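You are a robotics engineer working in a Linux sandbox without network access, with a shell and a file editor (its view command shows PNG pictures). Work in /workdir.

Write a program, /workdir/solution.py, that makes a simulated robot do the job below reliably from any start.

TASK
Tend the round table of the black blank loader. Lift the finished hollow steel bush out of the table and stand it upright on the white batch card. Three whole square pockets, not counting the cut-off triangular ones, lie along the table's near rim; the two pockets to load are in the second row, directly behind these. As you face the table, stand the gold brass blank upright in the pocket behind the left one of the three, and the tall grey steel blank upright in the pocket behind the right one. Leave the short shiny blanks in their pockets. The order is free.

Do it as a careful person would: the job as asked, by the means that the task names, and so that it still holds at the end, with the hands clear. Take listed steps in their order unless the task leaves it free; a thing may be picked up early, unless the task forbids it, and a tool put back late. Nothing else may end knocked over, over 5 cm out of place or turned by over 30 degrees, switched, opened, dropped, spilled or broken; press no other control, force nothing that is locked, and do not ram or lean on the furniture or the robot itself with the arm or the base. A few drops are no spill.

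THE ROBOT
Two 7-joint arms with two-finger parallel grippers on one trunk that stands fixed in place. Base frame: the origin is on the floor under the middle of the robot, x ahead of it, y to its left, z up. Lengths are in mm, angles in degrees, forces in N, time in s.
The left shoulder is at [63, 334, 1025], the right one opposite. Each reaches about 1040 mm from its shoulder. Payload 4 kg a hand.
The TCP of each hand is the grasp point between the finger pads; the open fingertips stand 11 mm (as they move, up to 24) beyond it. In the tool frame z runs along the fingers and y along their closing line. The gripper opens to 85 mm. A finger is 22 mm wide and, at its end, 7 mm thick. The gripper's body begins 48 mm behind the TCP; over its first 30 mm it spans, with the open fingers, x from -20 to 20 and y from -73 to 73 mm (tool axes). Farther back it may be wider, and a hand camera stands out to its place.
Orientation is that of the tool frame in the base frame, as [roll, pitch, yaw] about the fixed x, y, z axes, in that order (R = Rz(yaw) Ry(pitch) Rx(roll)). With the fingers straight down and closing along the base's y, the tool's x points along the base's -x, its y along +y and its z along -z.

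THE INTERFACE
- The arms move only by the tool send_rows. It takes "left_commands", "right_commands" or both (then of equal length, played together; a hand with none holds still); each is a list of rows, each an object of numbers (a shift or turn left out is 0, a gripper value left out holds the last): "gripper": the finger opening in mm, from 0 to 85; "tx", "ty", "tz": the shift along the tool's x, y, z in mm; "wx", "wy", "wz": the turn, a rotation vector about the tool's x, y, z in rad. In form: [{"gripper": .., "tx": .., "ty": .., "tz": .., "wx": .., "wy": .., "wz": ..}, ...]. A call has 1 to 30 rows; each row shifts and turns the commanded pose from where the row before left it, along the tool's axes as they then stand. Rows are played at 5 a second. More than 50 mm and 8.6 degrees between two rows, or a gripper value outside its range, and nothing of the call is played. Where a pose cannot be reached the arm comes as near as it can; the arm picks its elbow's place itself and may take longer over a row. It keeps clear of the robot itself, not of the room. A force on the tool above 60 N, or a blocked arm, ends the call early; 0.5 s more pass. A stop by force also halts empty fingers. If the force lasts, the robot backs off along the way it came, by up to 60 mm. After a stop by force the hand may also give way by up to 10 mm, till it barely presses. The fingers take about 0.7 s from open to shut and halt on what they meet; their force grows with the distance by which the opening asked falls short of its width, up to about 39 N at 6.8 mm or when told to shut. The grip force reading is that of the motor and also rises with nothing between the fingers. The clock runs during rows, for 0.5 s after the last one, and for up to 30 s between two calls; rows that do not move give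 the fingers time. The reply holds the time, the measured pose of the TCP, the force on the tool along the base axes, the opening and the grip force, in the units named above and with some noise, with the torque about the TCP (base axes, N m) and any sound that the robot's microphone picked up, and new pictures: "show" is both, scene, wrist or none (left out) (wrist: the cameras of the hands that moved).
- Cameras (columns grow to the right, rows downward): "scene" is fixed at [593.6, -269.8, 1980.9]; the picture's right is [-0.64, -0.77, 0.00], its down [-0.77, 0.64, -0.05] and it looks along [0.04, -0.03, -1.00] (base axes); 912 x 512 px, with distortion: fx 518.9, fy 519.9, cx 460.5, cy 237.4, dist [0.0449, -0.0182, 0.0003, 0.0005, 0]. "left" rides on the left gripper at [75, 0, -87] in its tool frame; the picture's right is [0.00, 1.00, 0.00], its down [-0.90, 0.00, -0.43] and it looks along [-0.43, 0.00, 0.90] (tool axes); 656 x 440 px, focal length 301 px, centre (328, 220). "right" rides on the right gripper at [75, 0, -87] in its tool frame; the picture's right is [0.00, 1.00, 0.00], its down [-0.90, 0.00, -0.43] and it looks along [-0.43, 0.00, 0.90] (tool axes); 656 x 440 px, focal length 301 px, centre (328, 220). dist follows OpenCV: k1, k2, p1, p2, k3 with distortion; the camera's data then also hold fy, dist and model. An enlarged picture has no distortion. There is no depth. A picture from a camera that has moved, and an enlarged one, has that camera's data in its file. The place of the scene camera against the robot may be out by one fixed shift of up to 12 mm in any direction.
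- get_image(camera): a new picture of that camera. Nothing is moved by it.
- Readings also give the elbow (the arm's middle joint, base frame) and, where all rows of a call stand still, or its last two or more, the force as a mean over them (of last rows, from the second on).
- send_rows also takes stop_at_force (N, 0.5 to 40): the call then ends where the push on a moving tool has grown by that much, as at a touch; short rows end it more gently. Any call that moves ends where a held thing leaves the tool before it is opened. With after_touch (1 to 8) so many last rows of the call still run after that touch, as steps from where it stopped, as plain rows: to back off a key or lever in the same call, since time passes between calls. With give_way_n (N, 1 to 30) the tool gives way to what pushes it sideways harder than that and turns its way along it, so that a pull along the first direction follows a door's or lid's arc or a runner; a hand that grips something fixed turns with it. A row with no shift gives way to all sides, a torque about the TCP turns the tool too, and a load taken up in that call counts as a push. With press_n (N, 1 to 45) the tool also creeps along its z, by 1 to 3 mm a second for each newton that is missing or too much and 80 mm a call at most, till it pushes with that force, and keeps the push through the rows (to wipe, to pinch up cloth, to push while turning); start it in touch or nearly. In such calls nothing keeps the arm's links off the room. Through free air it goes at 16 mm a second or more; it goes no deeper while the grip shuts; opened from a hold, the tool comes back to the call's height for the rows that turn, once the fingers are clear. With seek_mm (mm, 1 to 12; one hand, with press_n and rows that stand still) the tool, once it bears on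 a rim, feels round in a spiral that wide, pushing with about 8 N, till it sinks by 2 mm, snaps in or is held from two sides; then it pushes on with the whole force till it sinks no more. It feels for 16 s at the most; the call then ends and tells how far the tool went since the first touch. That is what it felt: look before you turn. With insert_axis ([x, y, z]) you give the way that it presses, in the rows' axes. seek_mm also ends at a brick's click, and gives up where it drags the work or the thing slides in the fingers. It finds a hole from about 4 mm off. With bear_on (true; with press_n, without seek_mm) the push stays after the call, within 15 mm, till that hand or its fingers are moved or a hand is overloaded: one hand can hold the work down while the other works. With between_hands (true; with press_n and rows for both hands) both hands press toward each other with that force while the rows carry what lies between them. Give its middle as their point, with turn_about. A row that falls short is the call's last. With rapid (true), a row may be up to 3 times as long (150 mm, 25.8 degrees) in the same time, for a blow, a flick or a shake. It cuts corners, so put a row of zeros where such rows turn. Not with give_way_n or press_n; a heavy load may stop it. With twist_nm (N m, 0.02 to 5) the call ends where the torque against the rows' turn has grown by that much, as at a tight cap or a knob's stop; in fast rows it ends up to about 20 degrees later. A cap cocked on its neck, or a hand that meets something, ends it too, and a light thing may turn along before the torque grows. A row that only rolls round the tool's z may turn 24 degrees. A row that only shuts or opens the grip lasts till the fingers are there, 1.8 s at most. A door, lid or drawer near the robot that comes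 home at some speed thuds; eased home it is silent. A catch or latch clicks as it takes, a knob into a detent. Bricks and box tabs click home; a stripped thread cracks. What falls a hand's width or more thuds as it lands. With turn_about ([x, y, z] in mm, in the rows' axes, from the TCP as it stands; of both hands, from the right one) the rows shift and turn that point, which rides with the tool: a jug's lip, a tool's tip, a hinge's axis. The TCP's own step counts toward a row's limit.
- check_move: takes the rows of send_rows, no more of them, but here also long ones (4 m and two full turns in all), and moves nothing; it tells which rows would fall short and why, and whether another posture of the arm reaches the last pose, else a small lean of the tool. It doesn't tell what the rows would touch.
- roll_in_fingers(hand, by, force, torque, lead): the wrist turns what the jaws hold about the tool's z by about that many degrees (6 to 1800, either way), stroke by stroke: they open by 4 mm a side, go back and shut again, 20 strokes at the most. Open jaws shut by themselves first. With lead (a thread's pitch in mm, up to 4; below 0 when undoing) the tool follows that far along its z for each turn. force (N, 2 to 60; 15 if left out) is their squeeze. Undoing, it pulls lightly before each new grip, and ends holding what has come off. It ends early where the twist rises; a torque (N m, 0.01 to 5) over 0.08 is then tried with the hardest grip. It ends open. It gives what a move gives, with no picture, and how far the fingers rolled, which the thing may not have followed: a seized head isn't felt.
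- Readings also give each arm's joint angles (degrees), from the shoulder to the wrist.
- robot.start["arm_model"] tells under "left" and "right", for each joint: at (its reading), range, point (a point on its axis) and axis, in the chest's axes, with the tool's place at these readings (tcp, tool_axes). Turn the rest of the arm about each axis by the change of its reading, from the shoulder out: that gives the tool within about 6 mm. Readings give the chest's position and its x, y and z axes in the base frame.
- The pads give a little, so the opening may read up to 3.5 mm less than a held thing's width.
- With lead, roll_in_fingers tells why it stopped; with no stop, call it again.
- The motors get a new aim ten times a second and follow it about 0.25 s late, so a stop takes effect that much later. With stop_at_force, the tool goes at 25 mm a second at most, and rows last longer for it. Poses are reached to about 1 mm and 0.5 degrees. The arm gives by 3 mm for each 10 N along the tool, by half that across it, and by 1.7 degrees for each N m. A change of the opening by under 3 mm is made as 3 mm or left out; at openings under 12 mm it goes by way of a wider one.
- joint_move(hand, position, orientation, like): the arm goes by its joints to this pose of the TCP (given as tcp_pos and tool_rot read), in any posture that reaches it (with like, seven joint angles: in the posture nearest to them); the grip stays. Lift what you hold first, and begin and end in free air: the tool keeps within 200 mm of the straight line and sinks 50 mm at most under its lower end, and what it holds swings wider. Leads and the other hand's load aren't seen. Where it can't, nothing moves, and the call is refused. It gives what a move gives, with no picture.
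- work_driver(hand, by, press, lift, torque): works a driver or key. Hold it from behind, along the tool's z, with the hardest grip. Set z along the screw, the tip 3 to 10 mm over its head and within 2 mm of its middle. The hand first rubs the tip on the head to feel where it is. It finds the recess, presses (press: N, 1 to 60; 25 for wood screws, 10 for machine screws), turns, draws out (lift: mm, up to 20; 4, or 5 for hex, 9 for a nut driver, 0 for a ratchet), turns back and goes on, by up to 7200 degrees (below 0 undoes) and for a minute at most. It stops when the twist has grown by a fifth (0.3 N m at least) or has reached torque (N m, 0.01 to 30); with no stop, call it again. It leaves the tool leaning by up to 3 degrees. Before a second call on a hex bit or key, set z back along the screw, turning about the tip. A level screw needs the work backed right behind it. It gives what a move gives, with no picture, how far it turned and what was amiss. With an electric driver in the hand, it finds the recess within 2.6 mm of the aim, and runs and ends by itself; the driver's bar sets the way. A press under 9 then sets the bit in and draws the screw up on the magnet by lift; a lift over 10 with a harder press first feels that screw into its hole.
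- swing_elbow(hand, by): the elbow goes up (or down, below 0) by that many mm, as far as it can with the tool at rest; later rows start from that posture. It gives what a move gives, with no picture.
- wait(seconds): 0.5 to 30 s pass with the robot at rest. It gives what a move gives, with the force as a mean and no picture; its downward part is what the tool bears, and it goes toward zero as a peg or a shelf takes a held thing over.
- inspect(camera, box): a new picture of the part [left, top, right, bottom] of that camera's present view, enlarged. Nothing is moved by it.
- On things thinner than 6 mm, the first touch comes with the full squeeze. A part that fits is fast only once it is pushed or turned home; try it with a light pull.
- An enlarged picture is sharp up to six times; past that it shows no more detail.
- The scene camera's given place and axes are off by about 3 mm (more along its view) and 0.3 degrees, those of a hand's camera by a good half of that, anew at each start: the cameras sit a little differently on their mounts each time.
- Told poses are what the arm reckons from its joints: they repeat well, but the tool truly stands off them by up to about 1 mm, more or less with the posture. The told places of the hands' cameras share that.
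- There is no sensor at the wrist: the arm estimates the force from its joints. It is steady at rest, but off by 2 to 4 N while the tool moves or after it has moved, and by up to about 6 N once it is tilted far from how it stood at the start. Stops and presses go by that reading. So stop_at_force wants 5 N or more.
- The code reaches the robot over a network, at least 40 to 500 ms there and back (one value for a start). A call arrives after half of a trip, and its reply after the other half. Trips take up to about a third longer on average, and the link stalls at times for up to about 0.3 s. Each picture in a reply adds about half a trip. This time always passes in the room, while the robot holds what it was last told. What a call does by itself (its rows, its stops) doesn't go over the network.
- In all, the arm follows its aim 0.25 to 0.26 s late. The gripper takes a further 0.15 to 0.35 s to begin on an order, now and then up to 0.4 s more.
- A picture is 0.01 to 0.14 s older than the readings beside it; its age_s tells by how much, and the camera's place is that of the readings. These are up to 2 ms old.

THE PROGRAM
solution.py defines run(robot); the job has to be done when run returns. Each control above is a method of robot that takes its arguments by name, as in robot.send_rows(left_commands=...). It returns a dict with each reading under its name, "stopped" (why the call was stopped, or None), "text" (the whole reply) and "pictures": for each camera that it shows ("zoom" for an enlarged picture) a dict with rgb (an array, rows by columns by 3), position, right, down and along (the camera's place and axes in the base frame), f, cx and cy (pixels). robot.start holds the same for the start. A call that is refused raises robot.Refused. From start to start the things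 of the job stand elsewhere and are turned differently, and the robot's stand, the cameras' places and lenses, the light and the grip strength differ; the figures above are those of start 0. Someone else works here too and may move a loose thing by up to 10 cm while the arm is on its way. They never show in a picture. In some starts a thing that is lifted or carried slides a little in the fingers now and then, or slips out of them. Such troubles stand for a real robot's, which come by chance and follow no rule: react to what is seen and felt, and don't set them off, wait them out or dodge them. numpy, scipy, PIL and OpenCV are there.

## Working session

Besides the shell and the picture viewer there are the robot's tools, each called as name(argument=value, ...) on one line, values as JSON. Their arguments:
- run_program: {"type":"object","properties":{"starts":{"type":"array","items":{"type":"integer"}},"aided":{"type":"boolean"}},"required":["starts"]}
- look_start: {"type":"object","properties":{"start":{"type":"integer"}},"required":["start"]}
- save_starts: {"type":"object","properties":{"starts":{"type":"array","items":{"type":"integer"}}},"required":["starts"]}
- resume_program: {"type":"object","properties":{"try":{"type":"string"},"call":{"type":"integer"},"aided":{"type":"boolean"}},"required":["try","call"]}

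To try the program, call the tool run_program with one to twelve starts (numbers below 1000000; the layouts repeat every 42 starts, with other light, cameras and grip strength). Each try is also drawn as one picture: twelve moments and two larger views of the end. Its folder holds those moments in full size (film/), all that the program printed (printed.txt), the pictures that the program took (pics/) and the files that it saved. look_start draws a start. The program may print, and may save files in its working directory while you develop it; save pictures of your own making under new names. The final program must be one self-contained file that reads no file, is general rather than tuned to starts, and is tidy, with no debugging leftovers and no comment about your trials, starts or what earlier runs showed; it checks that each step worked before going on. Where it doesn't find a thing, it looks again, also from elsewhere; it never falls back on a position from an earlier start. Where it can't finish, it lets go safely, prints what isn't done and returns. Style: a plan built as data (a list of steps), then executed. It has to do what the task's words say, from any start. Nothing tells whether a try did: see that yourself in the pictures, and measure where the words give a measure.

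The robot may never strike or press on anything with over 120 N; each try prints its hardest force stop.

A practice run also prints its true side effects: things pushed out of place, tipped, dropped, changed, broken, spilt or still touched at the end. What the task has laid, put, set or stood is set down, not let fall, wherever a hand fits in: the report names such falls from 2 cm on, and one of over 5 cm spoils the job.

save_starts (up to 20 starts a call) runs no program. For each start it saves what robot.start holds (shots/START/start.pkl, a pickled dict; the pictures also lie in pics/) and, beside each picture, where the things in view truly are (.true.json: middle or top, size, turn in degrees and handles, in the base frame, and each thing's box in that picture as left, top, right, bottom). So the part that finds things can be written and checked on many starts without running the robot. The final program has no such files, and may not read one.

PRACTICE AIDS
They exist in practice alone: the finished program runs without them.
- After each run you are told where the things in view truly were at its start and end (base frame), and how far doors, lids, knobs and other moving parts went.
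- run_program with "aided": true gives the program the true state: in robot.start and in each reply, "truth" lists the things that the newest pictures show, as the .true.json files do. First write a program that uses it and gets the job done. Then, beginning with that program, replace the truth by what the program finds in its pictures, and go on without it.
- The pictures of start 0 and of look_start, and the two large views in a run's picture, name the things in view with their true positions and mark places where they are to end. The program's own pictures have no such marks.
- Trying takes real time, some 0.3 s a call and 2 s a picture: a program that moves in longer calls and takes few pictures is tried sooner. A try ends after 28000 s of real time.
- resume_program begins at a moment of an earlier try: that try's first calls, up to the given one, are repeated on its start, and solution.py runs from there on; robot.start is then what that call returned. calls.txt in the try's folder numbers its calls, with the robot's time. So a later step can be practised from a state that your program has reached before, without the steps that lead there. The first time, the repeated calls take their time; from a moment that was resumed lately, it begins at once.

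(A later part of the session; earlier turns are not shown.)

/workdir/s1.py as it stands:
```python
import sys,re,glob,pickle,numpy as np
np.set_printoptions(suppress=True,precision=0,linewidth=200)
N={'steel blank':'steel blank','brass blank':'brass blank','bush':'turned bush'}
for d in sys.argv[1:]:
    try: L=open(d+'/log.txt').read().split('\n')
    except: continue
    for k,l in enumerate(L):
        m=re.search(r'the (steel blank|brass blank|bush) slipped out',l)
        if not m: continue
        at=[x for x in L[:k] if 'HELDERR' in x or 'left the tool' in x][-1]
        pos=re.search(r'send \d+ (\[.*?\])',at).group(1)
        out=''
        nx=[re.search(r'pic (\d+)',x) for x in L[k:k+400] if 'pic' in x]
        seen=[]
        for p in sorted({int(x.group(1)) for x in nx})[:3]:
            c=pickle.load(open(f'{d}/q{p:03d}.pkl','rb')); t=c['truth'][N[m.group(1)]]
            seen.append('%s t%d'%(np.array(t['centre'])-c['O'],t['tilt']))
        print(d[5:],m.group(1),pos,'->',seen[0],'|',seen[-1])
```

run_program(starts=[44,46,47,48,49,50,54,58,59,64,65,66], aided=true)

```text
start 44: the program ran to its end; ended at 501 s after 282 calls; force stops 0; side effects: none; picture: runs/012_start44/film.png
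truly, at the start (base frame, mm): turned bush middle [739.0, -265.0, 932.0], turned 0.0 degrees; batch card middle [570.0, 51.0, 821.0], turned 90.0 degrees; steel blank middle [577.0, 146.0, 850.0], turned 126.0 degrees; second loading pocket top [757.0, -452.0, 916.0], turned -180.0 degrees; brass blank middle [568.0, 267.0, 860.0], turned -140.0 degrees; first loading pocket top [757.0, -268.0, 916.0], turned -180.0 degrees
truly, at the end (base frame, mm): turned bush middle [568.0, 51.0, 842.0], turned -5.0 degrees; batch card middle [570.0, 51.0, 821.0], turned 90.0 degrees; steel blank middle [750.0, -453.0, 945.0], turned 65.0 degrees; second loading pocket top [757.0, -452.0, 916.0], turned -180.0 degrees; brass blank middle [745.0, -269.0, 954.0], turned -160.0 degrees; first loading pocket top [757.0, -268.0, 916.0], turned -180.0 degrees

start 46: the program ran to its end; ended at 703 s after 437 calls; force stops 0; side effects: none; picture: runs/012_start46/film.png
truly, at the start (base frame, mm): turned bush middle [739.0, -265.0, 932.0], turned 0.0 degrees; batch card middle [573.0, 130.0, 821.0], turned 75.0 degrees; steel blank middle [563.0, 311.0, 850.0], turned -36.0 degrees; second loading pocket top [757.0, -452.0, 916.0], turned -180.0 degrees; brass blank middle [580.0, 406.0, 860.0], turned 85.0 degrees; first loading pocket top [757.0, -268.0, 916.0], turned -180.0 degrees
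truly, at the end (base frame, mm): turned bush middle [572.0, 135.0, 842.0], turned 8.0 degrees; batch card middle [573.0, 130.0, 821.0], turned 75.0 degrees; steel blank middle [740.0, -450.0, 943.0], turned -86.0 degrees; brass blank middle [747.0, -264.0, 955.0], turned 107.0 degrees; first loading pocket top [757.0, -268.0, 916.0], turned -180.0 degrees

start 47: the program ran to its end; ended at 1403 s after 691 calls; force stops 0; side effects: bush tipped; bush was dropped, not set down; picture: runs/012_start47/film.png
truly, at the start (base frame, mm): turned bush middle [739.0, -215.0, 932.0], turned 0.0 degrees; batch card middle [570.0, 95.0, 821.0], turned 90.0 degrees; steel blank middle [558.0, 193.0, 850.0], turned 71.0 degrees; second loading pocket top [757.0, -402.0, 916.0], turned -180.0 degrees; brass blank middle [539.0, 355.0, 860.0], turned -112.0 degrees; first loading pocket top [757.0, -218.0, 916.0], turned -180.0 degrees
truly, at the end (base frame, mm): turned bush middle [632.0, -149.0, 838.0], turned 70.0 degrees; batch card middle [570.0, 95.0, 821.0], turned 90.0 degrees; steel blank middle [750.0, -401.0, 945.0], turned 31.0 degrees; second loading pocket top [757.0, -402.0, 916.0], turned -180.0 degrees; brass blank middle [747.0, -216.0, 955.0], turned 115.0 degrees; first loading pocket top [757.0, -218.0, 916.0], turned -180.0 degrees
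Not done: bush to the card

start 48: the program ran to its end; ended at 938 s after 523 calls; force stops 0; side effects: none; picture: runs/012_start48/film.png
truly, at the start (base frame, mm): turned bush middle [739.0, -315.0, 932.0], turned 0.0 degrees; batch card middle [625.0, 76.0, 821.0], turned 173.0 degrees; steel blank middle [551.0, 286.0, 850.0], turned -9.0 degrees; second loading pocket top [757.0, -502.0, 916.0], turned -180.0 degrees; brass blank middle [555.0, 356.0, 860.0], turned 24.0 degrees; first loading pocket top [757.0, -318.0, 916.0], turned -180.0 degrees
truly, at the end (base frame, mm): turned bush middle [624.0, 79.0, 842.0], turned 8.0 degrees; batch card middle [625.0, 76.0, 821.0], turned 173.0 degrees; steel blank middle [749.0, -505.0, 945.0], turned 167.0 degrees; second loading pocket top [757.0, -502.0, 916.0], turned -180.0 degrees; brass blank middle [733.0, -320.0, 951.0], turned 79.0 degrees; first loading pocket top [757.0, -318.0, 916.0], turned -180.0 degrees

start 49: the program ran to its end; ended at 1452 s after 654 calls; force stops 0; side effects: bush was dropped, not set down; picture: runs/012_start49/film.png
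truly, at the start (base frame, mm): turned bush middle [739.0, -265.0, 932.0], turned 0.0 degrees; batch card middle [570.0, 98.0, 821.0], turned 90.0 degrees; steel blank middle [587.0, 258.0, 850.0], turned -3.0 degrees; second loading pocket top [757.0, -452.0, 916.0], turned -180.0 degrees; brass blank middle [601.0, 367.0, 860.0], turned -22.0 degrees; first loading pocket top [757.0, -268.0, 916.0], turned -180.0 degrees
truly, at the end (base frame, mm): turned bush middle [613.0, -230.0, 847.0], turned -21.0 degrees; batch card middle [570.0, 98.0, 821.0], turned 90.0 degrees; steel blank middle [749.0, -456.0, 945.0], turned -135.0 degrees; second loading pocket top [757.0, -452.0, 916.0], turned -180.0 degrees; brass blank middle [746.0, -270.0, 955.0], turned -27.0 degrees; first loading pocket top [757.0, -268.0, 916.0], turned -180.0 degrees
Not done: bush to the card

start 50: the program ran to its end; ended at 881 s after 482 calls; force stops 0; side effects: brass blank on the floor; picture: runs/012_start50/film.png
truly, at the start (base frame, mm): turned bush middle [739.0, -265.0, 932.0], turned 0.0 degrees; batch card middle [566.0, 167.0, 821.0], turned -14.0 degrees; steel blank middle [570.0, 253.0, 850.0], turned 0.0 degrees; second loading pocket top [757.0, -452.0, 916.0], turned -180.0 degrees; brass blank middle [561.0, 329.0, 860.0], turned 142.0 degrees; first loading pocket top [757.0, -268.0, 916.0], turned -180.0 degrees
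truly, at the end (base frame, mm): turned bush middle [566.0, 155.0, 842.0], turned -175.0 degrees; batch card middle [567.0, 157.0, 821.0], turned -9.0 degrees; steel blank middle [748.0, -452.0, 945.0], turned 111.0 degrees; second loading pocket top [757.0, -452.0, 916.0], turned -180.0 degrees; brass blank middle [348.0, -9.0, 15.0], turned -40.0 degrees; first loading pocket top [757.0, -268.0, 916.0], turned -180.0 degrees
Not done: brass blank to the left pocket

start 54: the program ran to its end; ended at 617 s after 392 calls; force stops 0; side effects: none; picture: runs/012_start54/film.png
truly, at the start (base frame, mm): turned bush middle [739.0, -265.0, 932.0], turned 0.0 degrees; batch card middle [560.0, 151.0, 821.0], turned -2.0 degrees; steel blank middle [583.0, 275.0, 850.0], turned -36.0 degrees; second loading pocket top [757.0, -452.0, 916.0], turned -180.0 degrees; brass blank middle [568.0, 430.0, 860.0], turned -75.0 degrees; first loading pocket top [757.0, -268.0, 916.0], turned -180.0 degrees
truly, at the end (base frame, mm): turned bush middle [560.0, 152.0, 842.0], turned 9.0 degrees; batch card middle [560.0, 151.0, 821.0], turned -2.0 degrees; steel blank middle [749.0, -452.0, 945.0], turned -82.0 degrees; second loading pocket top [757.0, -452.0, 916.0], turned -180.0 degrees; brass blank middle [746.0, -268.0, 955.0], turned -8.0 degrees; first loading pocket top [757.0, -268.0, 916.0], turned -180.0 degrees

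start 58: the program ran to its end; ended at 851 s after 473 calls; force stops 0; side effects: brass blank on the floor; picture: runs/012_start58/film.png
truly, at the start (base frame, mm): turned bush middle [789.0, -215.0, 932.0], turned 0.0 degrees; batch card middle [652.0, 175.0, 821.0], turned 6.0 degrees; steel blank middle [645.0, 367.0, 850.0], turned 90.0 degrees; second loading pocket top [807.0, -402.0, 916.0], turned -180.0 degrees; brass blank middle [638.0, 434.0, 860.0], turned -62.0 degrees; first loading pocket top [807.0, -218.0, 916.0], turned -180.0 degrees
truly, at the end (base frame, mm): turned bush middle [651.0, 174.0, 842.0], turned -97.0 degrees; batch card middle [652.0, 175.0, 821.0], turned 6.0 degrees; steel blank middle [798.0, -402.0, 945.0], turned -106.0 degrees; second loading pocket top [807.0, -402.0, 916.0], turned -180.0 degrees; brass blank middle [318.0, -58.0, 15.0], turned 85.0 degrees; first loading pocket top [807.0, -218.0, 916.0], turned -180.0 degrees
Not done: brass blank to the left pocket

start 59: the program ran to its end; ended at 997 s after 516 calls; force stops 0; side effects: blank on the floor; picture: runs/012_start59/film.png
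truly, at the start (base frame, mm): turned bush middle [789.0, -215.0, 932.0], turned 0.0 degrees; batch card middle [663.0, 198.0, 821.0], turned -66.0 degrees; steel blank middle [638.0, 321.0, 850.0], turned 170.0 degrees; second loading pocket top [807.0, -402.0, 916.0], turned -180.0 degrees; brass blank middle [634.0, 404.0, 860.0], turned 102.0 degrees; first loading pocket top [807.0, -218.0, 916.0], turned -180.0 degrees
truly, at the end (base frame, mm): turned bush middle [663.0, 201.0, 842.0], turned 4.0 degrees; batch card middle [663.0, 198.0, 821.0], turned -66.0 degrees; steel blank middle [197.0, -466.0, 20.0], turned -81.0 degrees; second loading pocket top [807.0, -402.0, 916.0], turned -180.0 degrees; brass blank middle [796.0, -216.0, 955.0], turned 98.0 degrees; first loading pocket top [807.0, -218.0, 916.0], turned -180.0 degrees
Not done: steel blank to the right pocket

start 64: the program ran to its end; ended at 673 s after 418 calls; force stops 0; side effects: none; picture: runs/012_start64/film.png
truly, at the start (base frame, mm): turned bush middle [739.0, -265.0, 932.0], turned 0.0 degrees; batch card middle [570.0, 46.0, 821.0], turned 90.0 degrees; steel blank middle [588.0, 223.0, 850.0], turned 25.0 degrees; second loading pocket top [757.0, -452.0, 916.0], turned -180.0 degrees; brass blank middle [588.0, 294.0, 860.0], turned -82.0 degrees; first loading pocket top [757.0, -268.0, 916.0], turned -180.0 degrees
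truly, at the end (base frame, mm): turned bush middle [571.0, 47.0, 842.0], turned -5.0 degrees; batch card middle [570.0, 46.0, 821.0], turned 90.0 degrees; steel blank middle [749.0, -453.0, 945.0], turned -9.0 degrees; second loading pocket top [757.0, -452.0, 916.0], turned -180.0 degrees; brass blank middle [744.0, -268.0, 954.0], turned 86.0 degrees; first loading pocket top [757.0, -268.0, 916.0], turned -180.0 degrees

start 65: the program ran to its end; ended at 894 s after 494 calls; force stops 0; side effects: none; picture: runs/012_start65/film.png
truly, at the start (base frame, mm): turned bush middle [739.0, -315.0, 932.0], turned 0.0 degrees; batch card middle [570.0, 15.0, 821.0], turned 90.0 degrees; steel blank middle [574.0, 102.0, 850.0], turned -173.0 degrees; second loading pocket top [757.0, -502.0, 916.0], turned -180.0 degrees; brass blank middle [588.0, 272.0, 860.0], turned -126.0 degrees; first loading pocket top [757.0, -318.0, 916.0], turned -180.0 degrees
truly, at the end (base frame, mm): turned bush middle [570.0, 18.0, 842.0], turned -5.0 degrees; batch card middle [570.0, 15.0, 821.0], turned 90.0 degrees; steel blank middle [749.0, -501.0, 945.0], turned 162.0 degrees; second loading pocket top [757.0, -502.0, 916.0], turned -180.0 degrees; brass blank middle [747.0, -317.0, 955.0], turned -16.0 degrees; first loading pocket top [757.0, -318.0, 916.0], turned -180.0 degrees

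start 66: the program ran to its end; ended at 577 s after 340 calls; force stops 0; side effects: bush was dropped, not set down; picture: runs/012_start66/film.png
truly, at the start (base frame, mm): turned bush middle [739.0, -265.0, 932.0], turned 0.0 degrees; batch card middle [574.0, 139.0, 821.0], turned 34.0 degrees; steel blank middle [570.0, 241.0, 850.0], turned 0.0 degrees; second loading pocket top [757.0, -452.0, 916.0], turned -180.0 degrees; brass blank middle [555.0, 304.0, 860.0], turned -107.0 degrees; first loading pocket top [757.0, -268.0, 916.0], turned -180.0 degrees
truly, at the end (base frame, mm): turned bush middle [610.0, -190.0, 840.0], turned -5.0 degrees; batch card middle [574.0, 139.0, 821.0], turned 34.0 degrees; steel blank middle [748.0, -449.0, 945.0], turned 33.0 degrees; second loading pocket top [757.0, -452.0, 916.0], turned -180.0 degrees; brass blank middle [746.0, -265.0, 955.0], turned -121.0 degrees; first loading pocket top [757.0, -268.0, 916.0], turned -180.0 degrees
Not done: bush to the card
```

```bash
cd /workdir; python s1.py runs/012_* | cut -c1-130; python lg.py runs/012_start47 runs/012_start49 runs/012_start66 | cut -c1-140 | grep -v "held pic" | head -90
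```

```text
012_start44 steel blank [-45.4 -88.2  61.2] -> [-39. -90.  39.] t15 | [-39. -90.  39.] t15
012_start44 bush [-27.2  91.5  40.4] -> [-18.  95.  16.] t15 | [-18.  95.  16.] t15
012_start44 brass blank [-111.6  132.2   39.6] -> [-120.  125.   28.] t15 | [-120.  125.   28.] t15
012_start46 steel blank [-109.1  -41.7   42.3] -> [-109.  -41.   21.] t14 | [-109.  -41.   21.] t14
012_start46 bush [-99.3 121.1  46. ] -> [-91. 122.  15.] t15 | [-91. 122.  15.] t15
012_start46 brass blank [-153.2  133.    34.7] -> [-157.  194.  -81.] t90 | [-157.  194.  -81.] t90
012_start47 steel blank [-98.3 -56.6  49.2] -> [-97. -49.  24.] t15 | [-97. -49.  24.] t15
012_start47 bush [-180.6  138.1   37.1] -> [-141.  139.  -69.] t34 | [-141.  139.  -69.] t34
012_start47 brass blank [-154.8  138.9   34.5] -> [-207.  156.  -56.] t0 | [-207.  156.  -56.] t0
012_start48 steel blank [-158.   -48.6   32.1] -> [-186.  -44.  -76.] t90 | [-186.  -44.  -76.] t90
012_start48 bush [-179.   134.7   36.2] -> [-168.  118.  -78.] t96 | [-168.  118.  -78.] t96
012_start48 brass blank [-111.5  140.    41.8] -> [-130.  141.   26.] t15 | [-130.  141.   26.] t15
012_start49 steel blank [-154.6  -43.8   33.9] -> [-195.  -36.  -76.] t90 | [-195.  -36.  -76.] t90
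012_start49 bush [-179.   134.8   35.3] -> [-144.  130.  -69.] t32 | [-144.  130.  -69.] t32
012_start49 brass blank [-139.8  139.8   38.4] -> [-133.  137.   25.] t15 | [-133.  137.   25.] t15
012_start50 steel blank [-157.9  -42.9   35.5] -> [-204.  -62.  -76.] t90 | [-204.  -62.  -76.] t90
012_start50 bush [-99.3 119.6  45.8] -> [-100.   83.    0.] t76 | [-100.   83.    0.] t76
012_start50 brass blank [-80.9 105.   49.2] -> [-409.  351. -901.] t90 | [-409.  351. -901.] t90
012_start54 steel blank [-45.5 -89.5  59.1] -> [-51. -86.  36.] t15 | [-51. -86.  36.] t15
012_start54 bush [-179.   134.    36.7] -> [-173.  135.  -76.] t0 | [-173.  135.  -76.] t0
012_start54 brass blank [-152.2  141.3   34.5] -> [-186.   91.  -81.] t90 | [-186.   91.  -81.] t90
012_start58 steel blank [-156.9  -43.4   33.4] -> [-200.  -34.  -76.] t90 | [-200.  -34.  -76.] t90
012_start58 bush [-193.4  138.1   36.2] -> [-216.  159.  -78.] t96 | [-216.  159.  -78.] t96
012_start58 brass blank [-142.9  141.6   34.1] -> [-489.  252. -901.] t90 | [-489.  252. -901.] t90
012_start59 steel blank [-54.  -90.   58.3] -> [-610. -156. -896.] t90 | [-610. -156. -896.] t90
012_start59 bush [-142.   137.7   34.1] -> [-116.  138.    9.] t15 | [-116.  138.    9.] t15
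012_start59 brass blank [-140.   142.1   31.8] -> [-141.  140.   23.] t15 | [-141.  140.   23.] t15
012_start64 steel blank [-120.5  -44.1   40.4] -> [-123.  -45.   17.] t15 | [-123.  -45.   17.] t15
012_start64 bush [-23.9  92.1  41.6] -> [-17.  95.  16.] t15 | [-17.  95.  16.] t15
012_start64 brass blank [-152.1  135.6   37.3] -> [-149.  201.  -81.] t90 | [-149.  201.  -81.] t90
012_start65 steel blank [-97.5 -52.5  45.1] -> [-105.  -50.   22.] t15 | [-105.  -50.   22.] t15
012_start65 bush [-194.9  134.    18.8] -> [-234.  254.  -78.] t96 | [-234.  254.  -78.] t96
012_start65 brass blank [-189.9  135.1   24.8] -> [-193.  101.  -81.] t90 | [-193.  101.  -81.] t90
012_start66 steel blank [-155.4  -48.7   29.6] -> [-204.  -75.  -76.] t90 | [-204.  -75.  -76.] t90
012_start66 bush [-191.6  133.9   36.3] -> [-147.  170.  -76.] t0 | [-147.  170.  -76.] t0
012_start66 brass blank [-95.4 127.4  46.3] -> [-92. 133.  35.] t15 | [-92. 133.  35.] t15
== runs/012_start47
  38.5 CHOSE steel blank right up [-198. 502.5 -96. ] [ 0. -92. 0.] 12.5
  54.6 MOVED steel blank [-199. 503. -66.] [-146. 516. -66.] 0 68.0
  57.8 CHOSE steel blank right up [-148.3 513.3 -96. ] [ 0. -92. 0.] 12.8
  76.7 CHOSE steel blank right up [-151. 513.4 -96. ] [ 0. -92. 0.] 12.8
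 121.7 FORCED drop [-84.8 -46. 4.1]
 127.7 PRINT steel blank to the right pocket: the steel blank slipped out of the fingers
 145.9 CHOSE steel blank right up [-89.3 -49.6 -5.3] [ 0. -92. 0.] 6.1
 181.7 CHOSE bush right up [-12.5 94.7 -3.4] [-203. -325. -96.] 15.1
 206.8 FORCED drop [-150. 137.4 -6.3]
 212.1 PRINT bush to the ledge: the bush slipped out of the fingers
 329.6 PRINT bush to the ledge: no hand has a clear way with the bush
 441.6 PRINT bush to the ledge: no hand has a clear way with the bush
 551.7 PRINT bush to the ledge: no hand has a clear way with the bush
 652.9 PRINT bush to the ledge: no hand has a clear way with the bush
 766.3 PRINT bush to the ledge: no hand has a clear way with the bush
 879.3 PRINT bush to the ledge: no hand has a clear way with the bush
 879.3 CHOSE brass blank right up [-219.7 664.2 -96. ] [ 0. 92. 0.] 10.6
 921.6 CHOSE brass blank right up [-221.3 663.8 -96. ] [ 0. 92. 0.] 10.6
 952.0 FORCED drop [-170.8 138.1 -8.7]
 954.8 MOVED turned bush [-141. 139. -69.] [-128. 154. -78.] 96 70.0
 956.0 MOVED turned bush [-128. 154. -78.] [-125. 161. -78.] 96 70.0
 956.0 MOVED brass blank [-209. 163. -54.] [-207. 156. -56.] 1 101.0
 957.6 PRINT brass blank to the left pocket: the brass blank slipped out of the fingers
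1129.3 CHOSE brass blank right up [-208.3 154.3 -96. ] [ 0. 92. 0.] 8.6
1346.1 PRINT bush to the card: the bush was not found
1402.8 PRINT Not done: bush to the card
   swings 16 qmin [ -65.  -37.  -56.   75. -162.  -64.  -89.] qmax [ 71.  60.  40. 134.  63.  66. 167.]
   steel blank [ 0.7 -91. 29.8] 15 brass blank [ 0.4 94. 40.3] 15 bush [ 62. -244. 17.] 96
== runs/012_start49
  39.7 CHOSE steel blank right up [-168. 618.3 -96. ] [ 0. -92. 0.] 14.0
 105.8 FORCED drop [-163.9 -45.6 -10.2]
 110.7 MOVED steel blank [-166. -37. 6.] [-195. -36. -76.] 90 -84.0
 112.5 PRINT steel blank to the right pocket: the steel blank slipped out of the fingers
 182.8 CHOSE steel blank right down [-164.8 -31.7 -76. ] [-203. -25. -96.] 23.0
 236.3 CHOSE steel blank right up [-201.7 -22.6 -96. ] [ 0. -92. 0.] 10.5
 256.5 MOVED steel blank [-204. -26. -66.] [-198. 64. -66.] 0 -143.0
 259.9 CHOSE steel blank right up [-198.1 64.8 -96. ] [ 0. -92. 0.] 13.6
 314.6 CHOSE bush right up [-11.6 96.8 -3.1] [-203. -325. -96.] 14.9
 348.2 FORCED drop [-149.5 138. -6.3]
 355.2 PRINT bush to the ledge: the bush slipped out of the fingers
 412.2 PRINT bush to the ledge: no hand has a clear way with the bush
 534.8 PRINT bush to the ledge: no hand has a clear way with the bush
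 585.7 PRINT bush to the ledge: no hand has a clear way with the bush
 636.2 PRINT bush to the ledge: no hand has a clear way with the bush
 687.0 PRINT bush to the ledge: no hand has a clear way with the bush
 737.5 PRINT bush to the ledge: no hand has a clear way with the bush
 737.5 CHOSE brass blank right up [-155.1 729.5 -96. ] [ 0. 92. 0.] 13.7
 787.0 CHOSE brass blank right up [-187.4 672.2 -96. ] [ 0. 92. 0.] 11.2
 804.1 FORCED fell short
 809.9 FORCED fell short
 809.9 CHOSE brass blank right up [-194.1 596.8 -96. ] [ 0. 92. 0.] 10.0
 853.8 FORCED drop [-123.8 138.5 -5.5]
 858.8 PRINT brass blank to the left pocket: the brass blank slipped out of the fingers
 919.1 CHOSE brass blank right up [-122. 139.1 -14.1] [ 0. 92. 0.] 6.9
 964.9 PRINT bush to the card: no hand has a clear way with the bush
1091.1 PRINT bush to the card: no hand has a clear way with the bush
1138.7 PRINT bush to the card: no hand has a clear way with the bush
1187.6 PRINT bush to the card: no hand has a clear way with the bush
1305.7 PRINT bush to the card: no hand has a clear way with the bush
1357.9 PRINT bush to the card: no hand has a clear way with the bush
1407.8 PRINT bush to the card: no hand has a clear way with the bush
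1451.7 PRINT Not done: bush to the card
   swings 19 qmin [ -66.  -36.  -72.   68. -160.  -76. -122.] qmax [ 62.  65.  40. 139. 129.  82. 164.]
   steel blank [ -0.2 -96. 30.1] 15 brass blank [-0.5 90. 40.5] 15 bush [ 43. -328. 26.] 32
== runs/012_start66
  36.0 CHOSE steel blank right up [-189.5 597.3 -96. ] [ 0. -92. 0.] 14.6
  91.6 FORCED drop [-138.4 -46. -10.7]
  94.1 MOVED steel blank [-163. -50. 7.] [-204. -72. -76.] 90 -90.0
  95.7 PRINT steel blank to the right pocket: the steel blank slipped out of the fingers
 158.9 CHOSE steel blank right down [-174.3 -76.5 -76. ] [-203. -75. -96.] 19.6
 202.7 PRINT steel blank to the right pocket: the steel blank is not where it was
 211.5 CHOSE steel blank right up [-201.8 -74. -96. ] [ 0. -92. 0.] 9.5
 226.6 MOVED steel blank [-202. -73. -66.] [-215. -1. -66.] 0 72.0
 229.5 CHOSE steel blank right up [-214.1 -1.6 -96. ] [ 0. -92. 0.] 10.8
 263.3 CHOSE bush right up [-13.4 93.3 -3.6] [-203. -325. -96.] 14.2
 287.7 FORCED drop [-162.5 138.2 -6.8]
 293.1 PRINT bush to the ledge: the bush slipped out of the fingers
 307.0 PRINT bush to the ledge: no hand has a clear way with the bush
 307.0 PRINT bush to the ledge: no hand has a clear way with the bush
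 307.0 PRINT bush to the ledge: no hand has a clear way with the bush
 307.0 PRINT bush to the ledge: no hand has a clear way with the bush
 307.0 PRINT bush to the ledge: no hand has a clear way with the bush
 307.0 PRINT bush to the ledge: no hand has a clear way with the bush
 307.0 CHOSE brass blank right up [-201.8 677. -96. ] [ 0. 92. 0.] 11.4
 360.9 CHOSE brass blank right up [-202.7 663.7 -96. ] [ 0. 92. 0.] 11.2
 398.9 CHOSE brass blank right up [-202.8 575.1 -96. ] [ 0. 92. 0.] 9.9
 431.4 FORCED drop [-79.1 131.7 5.7]
 437.4 PRINT brass blank to the left pocket: the brass blank slipped out of the fingers
 487.6 CHOSE brass blank right up [-82.1 130.8 -3.4] [ 0. 92. 0.] 5.2
```

```bash
cd /workdir && awk '$1>212 && $1<330' runs/012_start47/log.txt | grep -E "find_(up|tum)" | cut -c1-170; awk '$1>355 && $1<413' runs/012_start49/log.txt | grep -E "find_(up|tum)" | cut -c1-170; grep -h "fit_tumbled" runs/012_*/log.txt | cut -c1-140; grep -h PRINT runs/012_*/log.txt | cut -c8- | sort | uniq -c
```

```text
 231.0     find_upright pic 56 bush 330 0.34 [-95.8  90.9  -5. ] ax [-0.3 -0.   1. ] err [ 44.  -46.5  64. ] (1.4s)
 231.0     find_tumbled pic 56 nv1 bush 330 0.37 [-133.6  -15.1  -78.3] ax [-1.  -0.1 -0.1] err [   5.8 -152.3   -9.2] (1.3s)
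 239.4     find_upright pic 57 bush 330 0.40 [ 36.2 695.7 -76. ] ax [0. 0. 1.] err [178.1 557.9  -7. ] (0.9s)
 239.4     find_tumbled pic 57 nv1 bush 330 0.31 [-143.8  282.9  -78.3] ax [ 0.8  0.6 -0.1] err [ -3.3 145.7  -9.2] (1.7s)
 244.5     find_upright pic 58 bush 330 0.36 [ 43.1 708.1 -76. ] ax [0. 0. 1.] err [185.  570.2  -7. ] (1.0s)
 244.5     find_tumbled pic 58 nv1 bush 330 0.26 [-133.4  441.7  -78.2] ax [ 0.  -1.  -0.1] err [  7.6 304.4  -9.2] (1.5s)
 249.9     find_upright pic 59 bush 330 0.31 [-138.9  278.5  -76. ] ax [0. 0. 1.] err [  1.5 141.3  -7. ] (1.1s)
 249.9     find_tumbled pic 59 nv1 bush 330 0.36 [-169.4  451.5  -78.2] ax [-0.   1.  -0.1] err [-28.4 314.4  -9.2] (1.3s)
 263.9     find_upright pic 60 bush 330 0.53 [-152.3  139.7  -76. ] ax [0. 0. 1.] err [-12.3   2.6  -7. ] (1.1s)
 263.9     find_tumbled pic 60 nv1 bush 330 0.36 [-171.7  356.2  -78.3] ax [ 0.  -1.  -0.1] err [-31.  219.1  -9.2] (1.2s)
 268.9     find_upright pic 61 bush 330 0.53 [-150.2  141.5  -76. ] ax [0. 0. 1.] err [-10.3   4.3  -7. ] (1.2s)
 268.9     find_tumbled pic 61 nv1 bush 330 0.28 [-151.7  118.4  -78.2] ax [-1.   0.  -0.1] err [-11.8 -18.7  -9.2] (1.3s)
 275.7     find_upright pic 62 bush 330 0.30 [ -38.6 -137.3   29. ] ax [-0.3 -0.   1. ] err [ 100.4 -274.8   98. ] (1.0s)
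 275.7     find_tumbled pic 62 nv1 bush 330 0.25 [  -9.1 -492.2  -78.3] ax [-0.9  0.4 -0.1] err [ 128.7 -629.9   -9.2] (1.0s)
 285.1     find_upright pic 65 bush 85 0.25 [-162.4  -55.1  -76. ] ax [0. 0. 1.] err [ -23.1 -192.3   -7. ] (0.4s)
 285.1     find_upright pic 65 bush 85 0.25 [-158.7 -100.2  -76. ] ax [0. 0. 1.] err [ -19.6 -237.4   -7. ] (0.3s)
 285.1     find_upright pic 65 bush 85 0.24 [-169.6  -65.6  -76. ] ax [0. 0. 1.] err [ -30.4 -202.7   -7. ] (0.3s)
 285.1     find_tumbled pic 65 nv3 bush 85 0.19 [-98.6   9.2  -2.8] ax [-0.9 -0.1 -0.5] err [  40.9 -128.2   66.2] (12.8s)
 313.9     find_upright pic 68 bush 85 0.22 [-209.7  392.8  -76. ] ax [0. 0. 1.] err [-68.8 255.8  -7. ] (0.3s)
 313.9     find_upright pic 68 bush 85 0.27 [-106.3  412.9  -76. ] ax [0. 0. 1.] err [ 34.6 275.5  -7. ] (0.2s)
 313.9     find_upright pic 68 bush 85 0.27 [-132.   278.8  -76. ] ax [0. 0. 1.] err [  8.5 141.6  -7. ] (0.2s)
 313.9     find_tumbled pic 68 nv3 bush 85 0.21 [-167.8  361.4  -78.2] ax [ 0.  -1.  -0.1] err [-27.1 224.3  -9.2] (2.1s)
 329.6     find_upright pic 71 bush 85 0.70 [-150.7  140.8  -76. ] ax [0. 0. 1.] err [-10.8   3.7  -7. ] (0.4s)
 369.8     find_upright pic 71 bush 330 0.30 [-91.1  92.4  -3.7] ax [-0.3 -0.   1. ] err [ 50.5 -39.6  65.3] (1.2s)
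 369.8     find_tumbled pic 71 nv1 bush 330 0.46 [-132.8  -13.3  -78.2] ax [-1.  -0.  -0.1] err [   8.9 -145.2   -9.2] (1.1s)
 379.3     find_upright pic 72 bush 330 0.27 [-117.7  443.3  -76. ] ax [0. 0. 1.] err [ 23.9 311.4  -7. ] (0.9s)
 379.3     find_tumbled pic 72 nv1 bush 330 0.28 [-180.6  506.1  -78.2] ax [-0.   1.  -0.1] err [-39.  374.2  -9.2] (1.4s)
 384.6     find_upright pic 73 bush 330 0.28 [-138.1  726.   -76. ] ax [0. 0. 1.] err [  3.5 594.   -7. ] (0.9s)
 384.6     find_tumbled pic 73 nv1 bush 330 0.35 [-129.3  485.2  -78.2] ax [-1.   0.  -0.1] err [ 12.3 353.3  -9.2] (1.1s)
 390.1     find_upright pic 74 bush 330 0.23 [-137.7  277.   -76. ] ax [0. 0. 1.] err [  3.9 145.   -7. ] (1.1s)
 390.1     find_tumbled pic 74 nv1 bush 330 0.42 [-168.9  503.1  -78.2] ax [ 0.   1.  -0.1] err [-27.3 371.1  -9.2] (1.2s)
 406.0     find_upright pic 75 bush 330 0.54 [-152.7  129.2  -76. ] ax [0. 0. 1.] err [-11.1  -2.8  -7. ] (1.1s)
 406.0     find_tumbled pic 75 nv1 bush 330 0.26 [-171.   405.3  -78.2] ax [ 0.  -1.  -0.1] err [-29.4 273.4  -9.2] (1.1s)
 412.2     find_upright pic 76 bush 330 0.64 [-150.4  134.9  -76. ] ax [0. 0. 1.] err [-8.8  2.9 -7. ] (1.1s)
 397.4     fit_tumbled pic 89 brass blank  0.70 [-155.2  194.4  -81. ] ax [-0.3 -1.  -0. ] err [-1.1  2.7  0. ]
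 403.2     fit_tumbled pic 90 brass blank  0.75 [-155.2  194.2  -81. ] ax [-0.3 -1.  -0. ] err [-1.1  2.5  0. ]
 405.7     fit_tumbled pic 91 brass blank  0.55 [-155.6  194.3  -81. ] ax [-0.3 -1.  -0. ] err [-1.5  2.6  0. ]
 420.4     fit_tumbled pic 92 brass blank  0.92 [-206.7  199.8  -81. ] ax [-0.9  0.4  0. ] err [-0.7 -1.   0. ]
 463.5     fit_tumbled pic 93 brass blank  0.95 [-206.7  204.1  -81. ] ax [-0.9  0.4  0. ] err [-0.6  3.3  0. ]
 465.4     fit_tumbled pic 94 brass blank  0.95 [-206.5  204.1  -81. ] ax [-0.9  0.4 -0. ] err [-0.4  3.2  0. ]
 467.9     fit_tumbled pic 95 brass blank  0.86 [-206.8  204.   -81. ] ax [-0.9  0.4 -0. ] err [-0.7  3.2  0. ]
 231.9     fit_tumbled pic 39 steel blank  0.98 [-185.2  -43.7  -76. ] ax [-1.  -0.1 -0. ] err [ 2.  -2.5 -0. ]
 234.5     fit_tumbled pic 40 steel blank  1.02 [-185.4  -44.2  -76. ] ax [-1.  -0.1 -0. ] err [ 1.9 -3.1 -0. ]
 237.7     fit_tumbled pic 41 steel blank  0.78 [-185.6  -44.   -76. ] ax [-1.  -0.1 -0. ] err [ 1.6 -2.9 -0. ]
 448.4     fit_tumbled pic 84 bush  0.77 [-167.7  119.1  -78.3] ax [-1.   0.3 -0.1] err [ 1.1 -1.8 -0.3]
 450.8     fit_tumbled pic 85 bush  0.84 [-167.6  118.9  -78.3] ax [-0.9  0.3 -0.1] err [ 1.3 -2.  -0.3]
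 454.1     fit_tumbled pic 86 bush  0.71 [-168.4  118.7  -78.3] ax [-1.   0.3 -0.1] err [ 0.4 -2.2 -0.3]
 461.8     fit_tumbled pic 88 bush  0.78 [-169.7  114.3  -78.3] ax [-0.9  0.3 -0.1] err [ 1.1 -1.6 -0.3]
 464.9     fit_tumbled pic 89 bush  0.89 [-170.   114.2  -78.3] ax [-0.9  0.3 -0.1] err [ 0.8 -1.7 -0.3]
 468.1     fit_tumbled pic 90 bush  0.75 [-170.5  114.2  -78.3] ax [-0.9  0.4 -0.1] err [ 0.4 -1.7 -0.3]
 202.8     fit_tumbled pic 33 steel blank  0.99 [-194.  -35.  -76.] ax [-1.  -0.1 -0. ] err [-1.4 -1.   0. ]
 205.5     fit_tumbled pic 34 steel blank  0.99 [-194.2  -35.3  -76. ] ax [-1.  -0.1 -0. ] err [-1.6 -1.2  0. ]
 208.7     fit_tumbled pic 35 steel blank  0.81 [-194.4  -35.   -76. ] ax [-1.  -0.1 -0. ] err [-1.8 -1.   0. ]
 210.7     fit_tumbled pic 39 steel blank  0.93 [-204.   -59.8  -76. ] ax [-1.   0.1 -0. ] err [0.3 1.  0. ]
 213.0     fit_tumbled pic 40 steel blank  1.02 [-204.2  -59.9  -76. ] ax [-1.   0.1 -0. ] err [0.2 0.8 0. ]
 215.8     fit_tumbled pic 41 steel blank  0.85 [-204.   -60.2  -76. ] ax [-1.  0. -0.] err [0.4 0.6 0. ]
 504.3     fit_tumbled pic 94 bush  0.56 [-102.2   85.4   -3.1] ax [-0.6 -0.8  0.2] err [-2.8  1.8 -3.1]
 506.6     fit_tumbled pic 95 bush  0.68 [-102.    85.4   -3.1] ax [-0.6 -0.8  0.2] err [-2.6  1.8 -3.1]
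 509.5     fit_tumbled pic 96 bush  0.69 [-99.3  83.1  -3.1] ax [-0.6 -0.8  0.2] err [ 0.2 -0.5 -3.1]
 425.4     fit_tumbled pic 92 brass blank  0.83 [-184.9   92.   -81. ] ax [-0.4 -0.9 -0. ] err [ 1.   0.3 -0. ]
 427.3     fit_tumbled pic 93 brass blank  0.94 [-185.6   92.2  -81. ] ax [-0.4 -0.9 -0. ] err [ 0.3  0.5 -0. ]
 430.0     fit_tumbled pic 94 brass blank  0.80 [-186.3   92.1  -81. ] ax [-0.4 -0.9 -0. ] err [-0.3  0.4 -0. ]
 439.6     fit_tumbled pic 95 brass blank  0.77 [-207.7   91.2  -81. ] ax [-0.9 -0.5 -0. ] err [ 0.2 -0.5 -0. ]
 466.6     fit_tumbled pic 96 brass blank  0.86 [-208.2   92.6  -81. ] ax [-0.9 -0.5 -0. ] err [-0.2  0.9 -0. ]
 468.6     fit_tumbled pic 97 brass blank  0.99 [-208.3   92.5  -81. ] ax [-0.9 -0.5 -0. ] err [-0.3  0.8 -0. ]
 471.1     fit_tumbled pic 98 brass blank  0.94 [-208.5   92.   -81. ] ax [-0.9 -0.5 -0. ] err [-0.6  0.3 -0. ]
 261.0     fit_tumbled pic 43 steel blank  1.01 [-198.7  -34.8  -76. ] ax [-1.  -0.1 -0. ] err [-0.3 -1.  -0. ]
 263.5     fit_tumbled pic 44 steel blank  1.05 [-199.1  -34.8  -76. ] ax [-1.  -0.1 -0. ] err [-0.7 -1.  -0. ]
 267.2     fit_tumbled pic 45 steel blank  0.86 [-198.9  -34.6  -76. ] ax [-1.  -0.1 -0. ] err [-0.5 -0.8 -0. ]
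 468.1     fit_tumbled pic 87 bush  0.69 [-215.1  158.8  -78.2] ax [-0.9  0.4 -0.1] err [-0.5 -0.4 -0.3]
 470.9     fit_tumbled pic 88 bush  0.67 [-215.   158.9  -78.2] ax [-0.9  0.4 -0.1] err [-0.4 -0.3 -0.3]
 473.9     fit_tumbled pic 89 bush  0.72 [-215.6  158.8  -78.2] ax [-0.9  0.4 -0.1] err [-1.  -0.4 -0.3]
 422.7     fit_tumbled pic 103 brass blank  0.84 [-145.7  205.4  -81. ] ax [-0.1  1.  -0. ] err [ 1.7  2.7 -0. ]
 424.5     fit_tumbled pic 104 brass blank  0.60 [-146.1  205.3  -81. ] ax [-0.2  1.  -0. ] err [ 1.4  2.6 -0. ]
 427.9     fit_tumbled pic 105 brass blank  0.57 [-143.3  206.   -81. ] ax [-0.2  1.  -0. ] err [ 2.1  2.3 -0. ]
 442.1     fit_tumbled pic 106 brass blank  0.67 [-144.9  206.7  -81. ] ax [-0.2  1.  -0. ] err [ 0.5  3.  -0. ]
 443.9     fit_tumbled pic 107 brass blank  0.83 [-144.3  206.3  -81. ] ax [-0.1  1.  -0. ] err [ 1.1  2.6 -0. ]
 446.5     fit_tumbled pic 108 brass blank  0.86 [-144.8  206.4  -81. ] ax [-0.1  1.  -0. ] err [ 0.6  2.7 -0. ]
 461.7     fit_tumbled pic 109 brass blank  0.70 [-207.4  207.9  -81. ] ax [-1.  -0.3  0. ] err [ 1. -2. -0.]
 492.2     fit_tumbled pic 110 brass blank  0.76 [-208.8  212.3  -81. ] ax [-0.9 -0.3  0. ] err [-0.4  2.4 -0. ]
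 494.1     fit_tumbled pic 111 brass blank  0.76 [-208.1  212.   -81. ] ax [-0.9 -0.3  0. ] err [ 0.3  2.2 -0. ]
 496.7     fit_tumbled pic 112 brass blank  0.89 [-209.   212.1  -81. ] ax [-0.9 -0.3  0. ] err [-0.6  2.2 -0. ]
 316.0     fit_tumbled pic 61 bush  0.61 [-233.   254.2  -78.2] ax [-0.7  0.7 -0.1] err [ 1.6  1.2 -0.2]
 318.6     fit_tumbled pic 62 bush  0.66 [-233.4  254.   -78.2] ax [-0.7  0.7 -0.1] err [ 1.2  1.  -0.2]
 322.8     fit_tumbled pic 63 bush  0.72 [-233.3  254.1  -78.2] ax [-0.7  0.7 -0.1] err [ 1.2  1.1 -0.2]
 549.6     fit_tumbled pic 112 brass blank  0.95 [-192.3  101.6  -81. ] ax [-0.1 -1.  -0. ] err [1.  1.5 0. ]
 552.5     fit_tumbled pic 113 brass blank  0.96 [-192.1  101.4  -81. ] ax [-0.1 -1.  -0. ] err [1.2 1.3 0. ]
 556.0     fit_tumbled pic 114 brass blank  0.40 [-192.5  101.4  -81. ] ax [-0.1 -1.  -0. ] err [0.8 1.3 0. ]
 567.8     fit_tumbled pic 115 brass blank  0.94 [-208.9  103.8  -81. ] ax [-0.7 -0.7 -0. ] err [1.4 0.7 0. ]
 575.8     fit_tumbled pic 116 brass blank  0.97 [-211.8  104.9  -81. ] ax [-0.7 -0.7 -0. ] err [-1.5  1.8  0. ]
 578.7     fit_tumbled pic 117 brass blank  1.03 [-211.3  104.8  -81. ] ax [-0.7 -0.7 -0. ] err [-1.   1.7  0. ]
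 582.1     fit_tumbled pic 118 brass blank  0.85 [-211.5  104.5  -81. ] ax [-0.7 -0.7 -0. ] err [-1.2  1.5  0. ]
 176.9     fit_tumbled pic 32 steel blank  0.93 [-203.7  -76.5  -76. ] ax [-1.  0. -0.] err [1.9 1.2 0. ]
 179.0     fit_tumbled pic 33 steel blank  1.00 [-203.6  -76.1  -76. ] ax [-1.  0. -0.] err [2.  1.7 0. ]
 181.7     fit_tumbled pic 34 steel blank  0.82 [-203.7  -76.2  -76. ] ax [-1.  0. -0.] err [1.9 1.5 0. ]
      2 PRINT Not done: brass blank to the left pocket
      3 PRINT Not done: bush to the card
      1 PRINT Not done: steel blank to the right pocket
      2 PRINT brass blank to the left pocket: the brass blank has slid off the pads
      2 PRINT brass blank to the left pocket: the brass blank is not where it was
     12 PRINT brass blank to the left pocket: the brass blank slipped out of the fingers
      2 PRINT brass blank to the left pocket: the brass blank was not found
     14 PRINT bush to the card: no hand has a clear way with the bush
      1 PRINT bush to the card: the bush was not found
     18 PRINT bush to the ledge: no hand has a clear way with the bush
      1 PRINT bush to the ledge: the bush is not where it was
     12 PRINT bush to the ledge: the bush slipped out of the fingers
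      1 PRINT bush to the ledge: the fingers did not close on the bush
      1 PRINT bush to the ledge: the right arm did not get where it was sent
      1 PRINT steel blank to the right pocket: the steel blank is not where it was
     12 PRINT steel blank to the right pocket: the steel blank slipped out of the fingers
      1 PRINT steel blank to the right pocket: the steel blank was not found
```

```bash
cd /workdir && grep -H -E "slid off|not where|did not" runs/012_*/log.txt | cut -c1-130; for f in $(grep -l "slid off" runs/012_*/log.txt); do echo $f; grep -B9 -A9 "slid off" $f | grep -v plan_tr | sed 's/ el \[[^]]*\]//; s/  */ /g' | cut -c1-170; done
```

```text
runs/012_start46/log.txt: 527.8 PRINT brass blank to the left pocket: the brass blank is not where it was
runs/012_start46/log.txt: 616.9 PRINT brass blank to the left pocket: the brass blank is not where it was
runs/012_start48/log.txt: 461.8 PRINT bush to the ledge: the fingers did not close on the bush
runs/012_start48/log.txt: 771.8 PRINT brass blank to the left pocket: the brass blank has slid off the pads
runs/012_start50/log.txt: 569.8 PRINT bush to the ledge: the bush is not where it was
runs/012_start50/log.txt: 579.3 PRINT bush to the ledge: the right arm did not get where it was sent
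runs/012_start65/log.txt: 664.0 PRINT brass blank to the left pocket: the brass blank has slid off the pads
runs/012_start66/log.txt: 202.7 PRINT steel blank to the right pocket: the steel blank is not where it was
runs/012_start48/log.txt
 760.6 find_held pic 169 0.84 d [-0.5 -0.2 0.3] ang 0.2 (0.3s)
 763.7 #425 r send 7 [-96. 139.3 46.9] az -18 ln 70 g 29.6 F [-0.1 -0.4 -8. ] q [ 30 36 9 124 -47 -53 5] HELDERR [-1.5 0.6 -0.4] tilt 15/15 
 763.7 find_held pic 170 0.85 d [-0.3 -0.6 -0.4] ang 0.2 (0.3s)
 766.2 #427 r send 4 [-87.9 117.4 48.8] az -13 ln 70 g 29.6 F [ 0.2 0.8 -6.5] q [ 24 35 9 127 -33 -52 2] HELDERR [-1.5 0.1 -0.2] tilt 15/15 
 766.2 find_held pic 171 0.86 d [-0. -0.1 -0. ] ang 0.2 (0.3s)
 768.6 #429 r send 4 [-66.7 109. 54.3] az -4 ln 71 g 29.6 F [ 1.3 0.5 -7.9] q [ 13 35 8 127 -11 -52 -2] HELDERR [-1.7 -0.2 0.3] tilt 15/15 
 768.6 find_held pic 172 0.88 d [-0.8 -1.3 0. ] ang 0.2 (0.3s)
 771.8 #431 r send 7 [-21.9 91.8 69.2] az 0 ln 71 g 29.6 F [ 1.6 -0.7 -1.3] q [ 6 36 7 118 1 -45 -5] HELDERR [-11.4 -0.2 -28. ] tilt 15/15 
 771.8 find_held pic 173 0.87 d [-10.5 -0.2 -28.2] ang 0.2 (0.3s)
 771.8 PRINT brass blank to the left pocket: the brass blank has slid off the pads
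 774.2 #433 r send 30 [-22.9 92. 69. ] az 0 ln 72 g 29.2 F [ 1.2 -1.1 -0.6] q [ 6 36 7 119 1 -46 -5] HELDERR [-11.7 -0.5 -28.8] tilt 15/16 STOP the force on the tool chan
 775.7 #434 r send 30 [-23.4 92.1 68.8] az 0 ln 71 g 29.2 F [ 0.4 -0.7 -3.1] q [ 6 36 7 119 1 -46 -5] HELDERR [-12.1 -0.6 -28.5] tilt 15/15 STOP the force on the tool cha
 777.1 #435 r send 1 [-22.5 91.7 69. ] az 0 ln 71 g 49.6 F [ 0.6 -0.1 -1.4] q [ 6 35 6 118 2 -45 -5] HELDERR [-15.9 0.8 -28.7] tilt 15/15 
 779.8 #436 r send 9 [-92.4 91. 129.1] az 0 ln 70 g 49.6 F [ 0. -2. -3.1] q [ 6 21 6 128 2 -39 -4] 
 782.9 #437 r send 10 [-337.3 53.6 284.8] az -0 ln 50 g 49.6 F [ 1.6 -0.4 -1.1] q [ 20 -29 15 117 16 41 -11] 
 784.9 #438 r join 0 [-338.2 53.2 283.6] az -0 ln 50 g 49.6 F [ 0.3 -0.4 0. ] q [ 1 -27 7 117 -3 40 8] 
 787.3 #439 r send 7 [-199.8 -0.6 159.7] az -0 ln 42 g 49.6 F [ 0. -1. -1.7] q [ 11 2 29 114 -29 26 39] 
 788.9 #440 r send 1 [-200.1 -0.4 160.8] az -0 ln 42 g 85.1 F [ 0.7 -1.4 -1.9] q [ 11 2 29 114 -29 26 39] 
 788.9 find_card pic 174 0.33 [ -16.6 -359. ] err [ 117.4 -847.4 1. ] (0.2s)
runs/012_start65/log.txt
 655.3 find_upright pic 136 brass blank 15 0.62 [-195.9 135.5 -56. ] ax [0. 0. 1.] err [1.5 1.4 0. ] (0.0s)
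 658.1 #360 r send 1 [-201. 137.3 -52.5] az -30 ln 56 g 29.6 F [-0.2 -1.3 1.2] q [ 41 41 10 129 -71 -46 9] 
 658.1 find_held pic 137 0.83 d [-1.6 0.9 2.5] ang 0.0 (0.1s)
 659.8 #362 r send 1 [-200.4 137.1 -43. ] az -30 ln 56 g 29.6 F [ 0.1 -0.6 -4.8] q [ 41 39 10 129 -72 -46 12] HELDERR [ 0. 0.3 -0.5] tilt 0/0 
 659.8 find_held pic 138 0.88 d [-0.2 0.7 0.5] ang 0.0 (0.4s)
 661.8 #364 r send 1 [-206.7 140.6 -42.8] az -30 ln 56 g 29.6 F [ 0.3 -0.5 -5.6] q [ 42 39 10 130 -73 -46 11] HELDERR [-0.3 -0.5 0.3] tilt 0/0 
 661.8 find_held pic 139 0.82 d [0. 0.1 0.1] ang 0.5 (0.3s)
 664.0 #366 r send 2 [-206.5 141.1 -10.4] az -30 ln 56 g 30.0 F [2. 2.1 2.7] q [ 43 33 11 129 -78 -44 20] HELDERR [ -1.7 1.3 -41.1] tilt 3/0 
 664.0 find_held pic 140 0.88 d [ -2. -1.2 -41.3] ang 0.5 (0.3s)
 664.0 PRINT brass blank to the left pocket: the brass blank has slid off the pads
 666.3 #368 r send 22 [-207.2 140. -11.7] az -30 ln 56 g 29.6 F [-0.1 0.8 -3.9] q [ 43 33 11 129 -78 -44 20] HELDERR [ -1.8 -0.9 -40.7] tilt 0/0 STOP the force on the too
 667.7 #369 r send 22 [-206.9 139.8 -11.8] az -30 ln 56 g 29.6 F [ 1.1 0.6 -4. ] q [ 43 33 11 129 -78 -44 20] HELDERR [ -1.2 -0.3 -40.6] tilt 0/0 STOP the force on the to
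 669.4 #370 r send 1 [-206.8 139.7 -11.7] az -30 ln 56 g 50.0 F [ 1.8 0.1 -0.3] q [ 43 33 11 129 -78 -44 20] HELDERR [ -1.4 -0.3 -40.7] tilt 0/0 
 672.3 #371 r send 10 [-261.4 170.8 65.2] az -30 ln 56 g 50.0 F [ 1.4 -0.6 -0.2] q [ 51 19 7 129 -99 -51 40] 
 675.2 #372 r send 9 [-338.4 49.7 283.1] az 0 ln 50 g 50.0 F [-0.2 1.4 -1. ] q [ 68 -40 26 118 -126 -64 129] 
 677.8 #373 r swin 0 [-338. 49.5 283.5] az 0 ln 50 g 50.0 F [ 0.1 0.5 -0.6] q [ 25 -30 16 118 -160 -42 164] 
 687.5 #374 r join 0 [-336.9 49.4 284.5] az 0 ln 50 g 50.0 F [0.6 0.1 1.1] q [ -1 -27 6 117 -5 40 10] 
 689.9 #375 r send 7 [-199.8 -0.9 159.6] az -0 ln 42 g 50.0 F [-0.3 0.1 -0.9] q [ 8 2 25 115 -29 25 38] 
 691.5 #376 r send 1 [-200. -0.6 159.7] az -0 ln 42 g 85.2 F [-0.4 0.2 -1.5] q [ 8 2 25 115 -29 25 38] 
```

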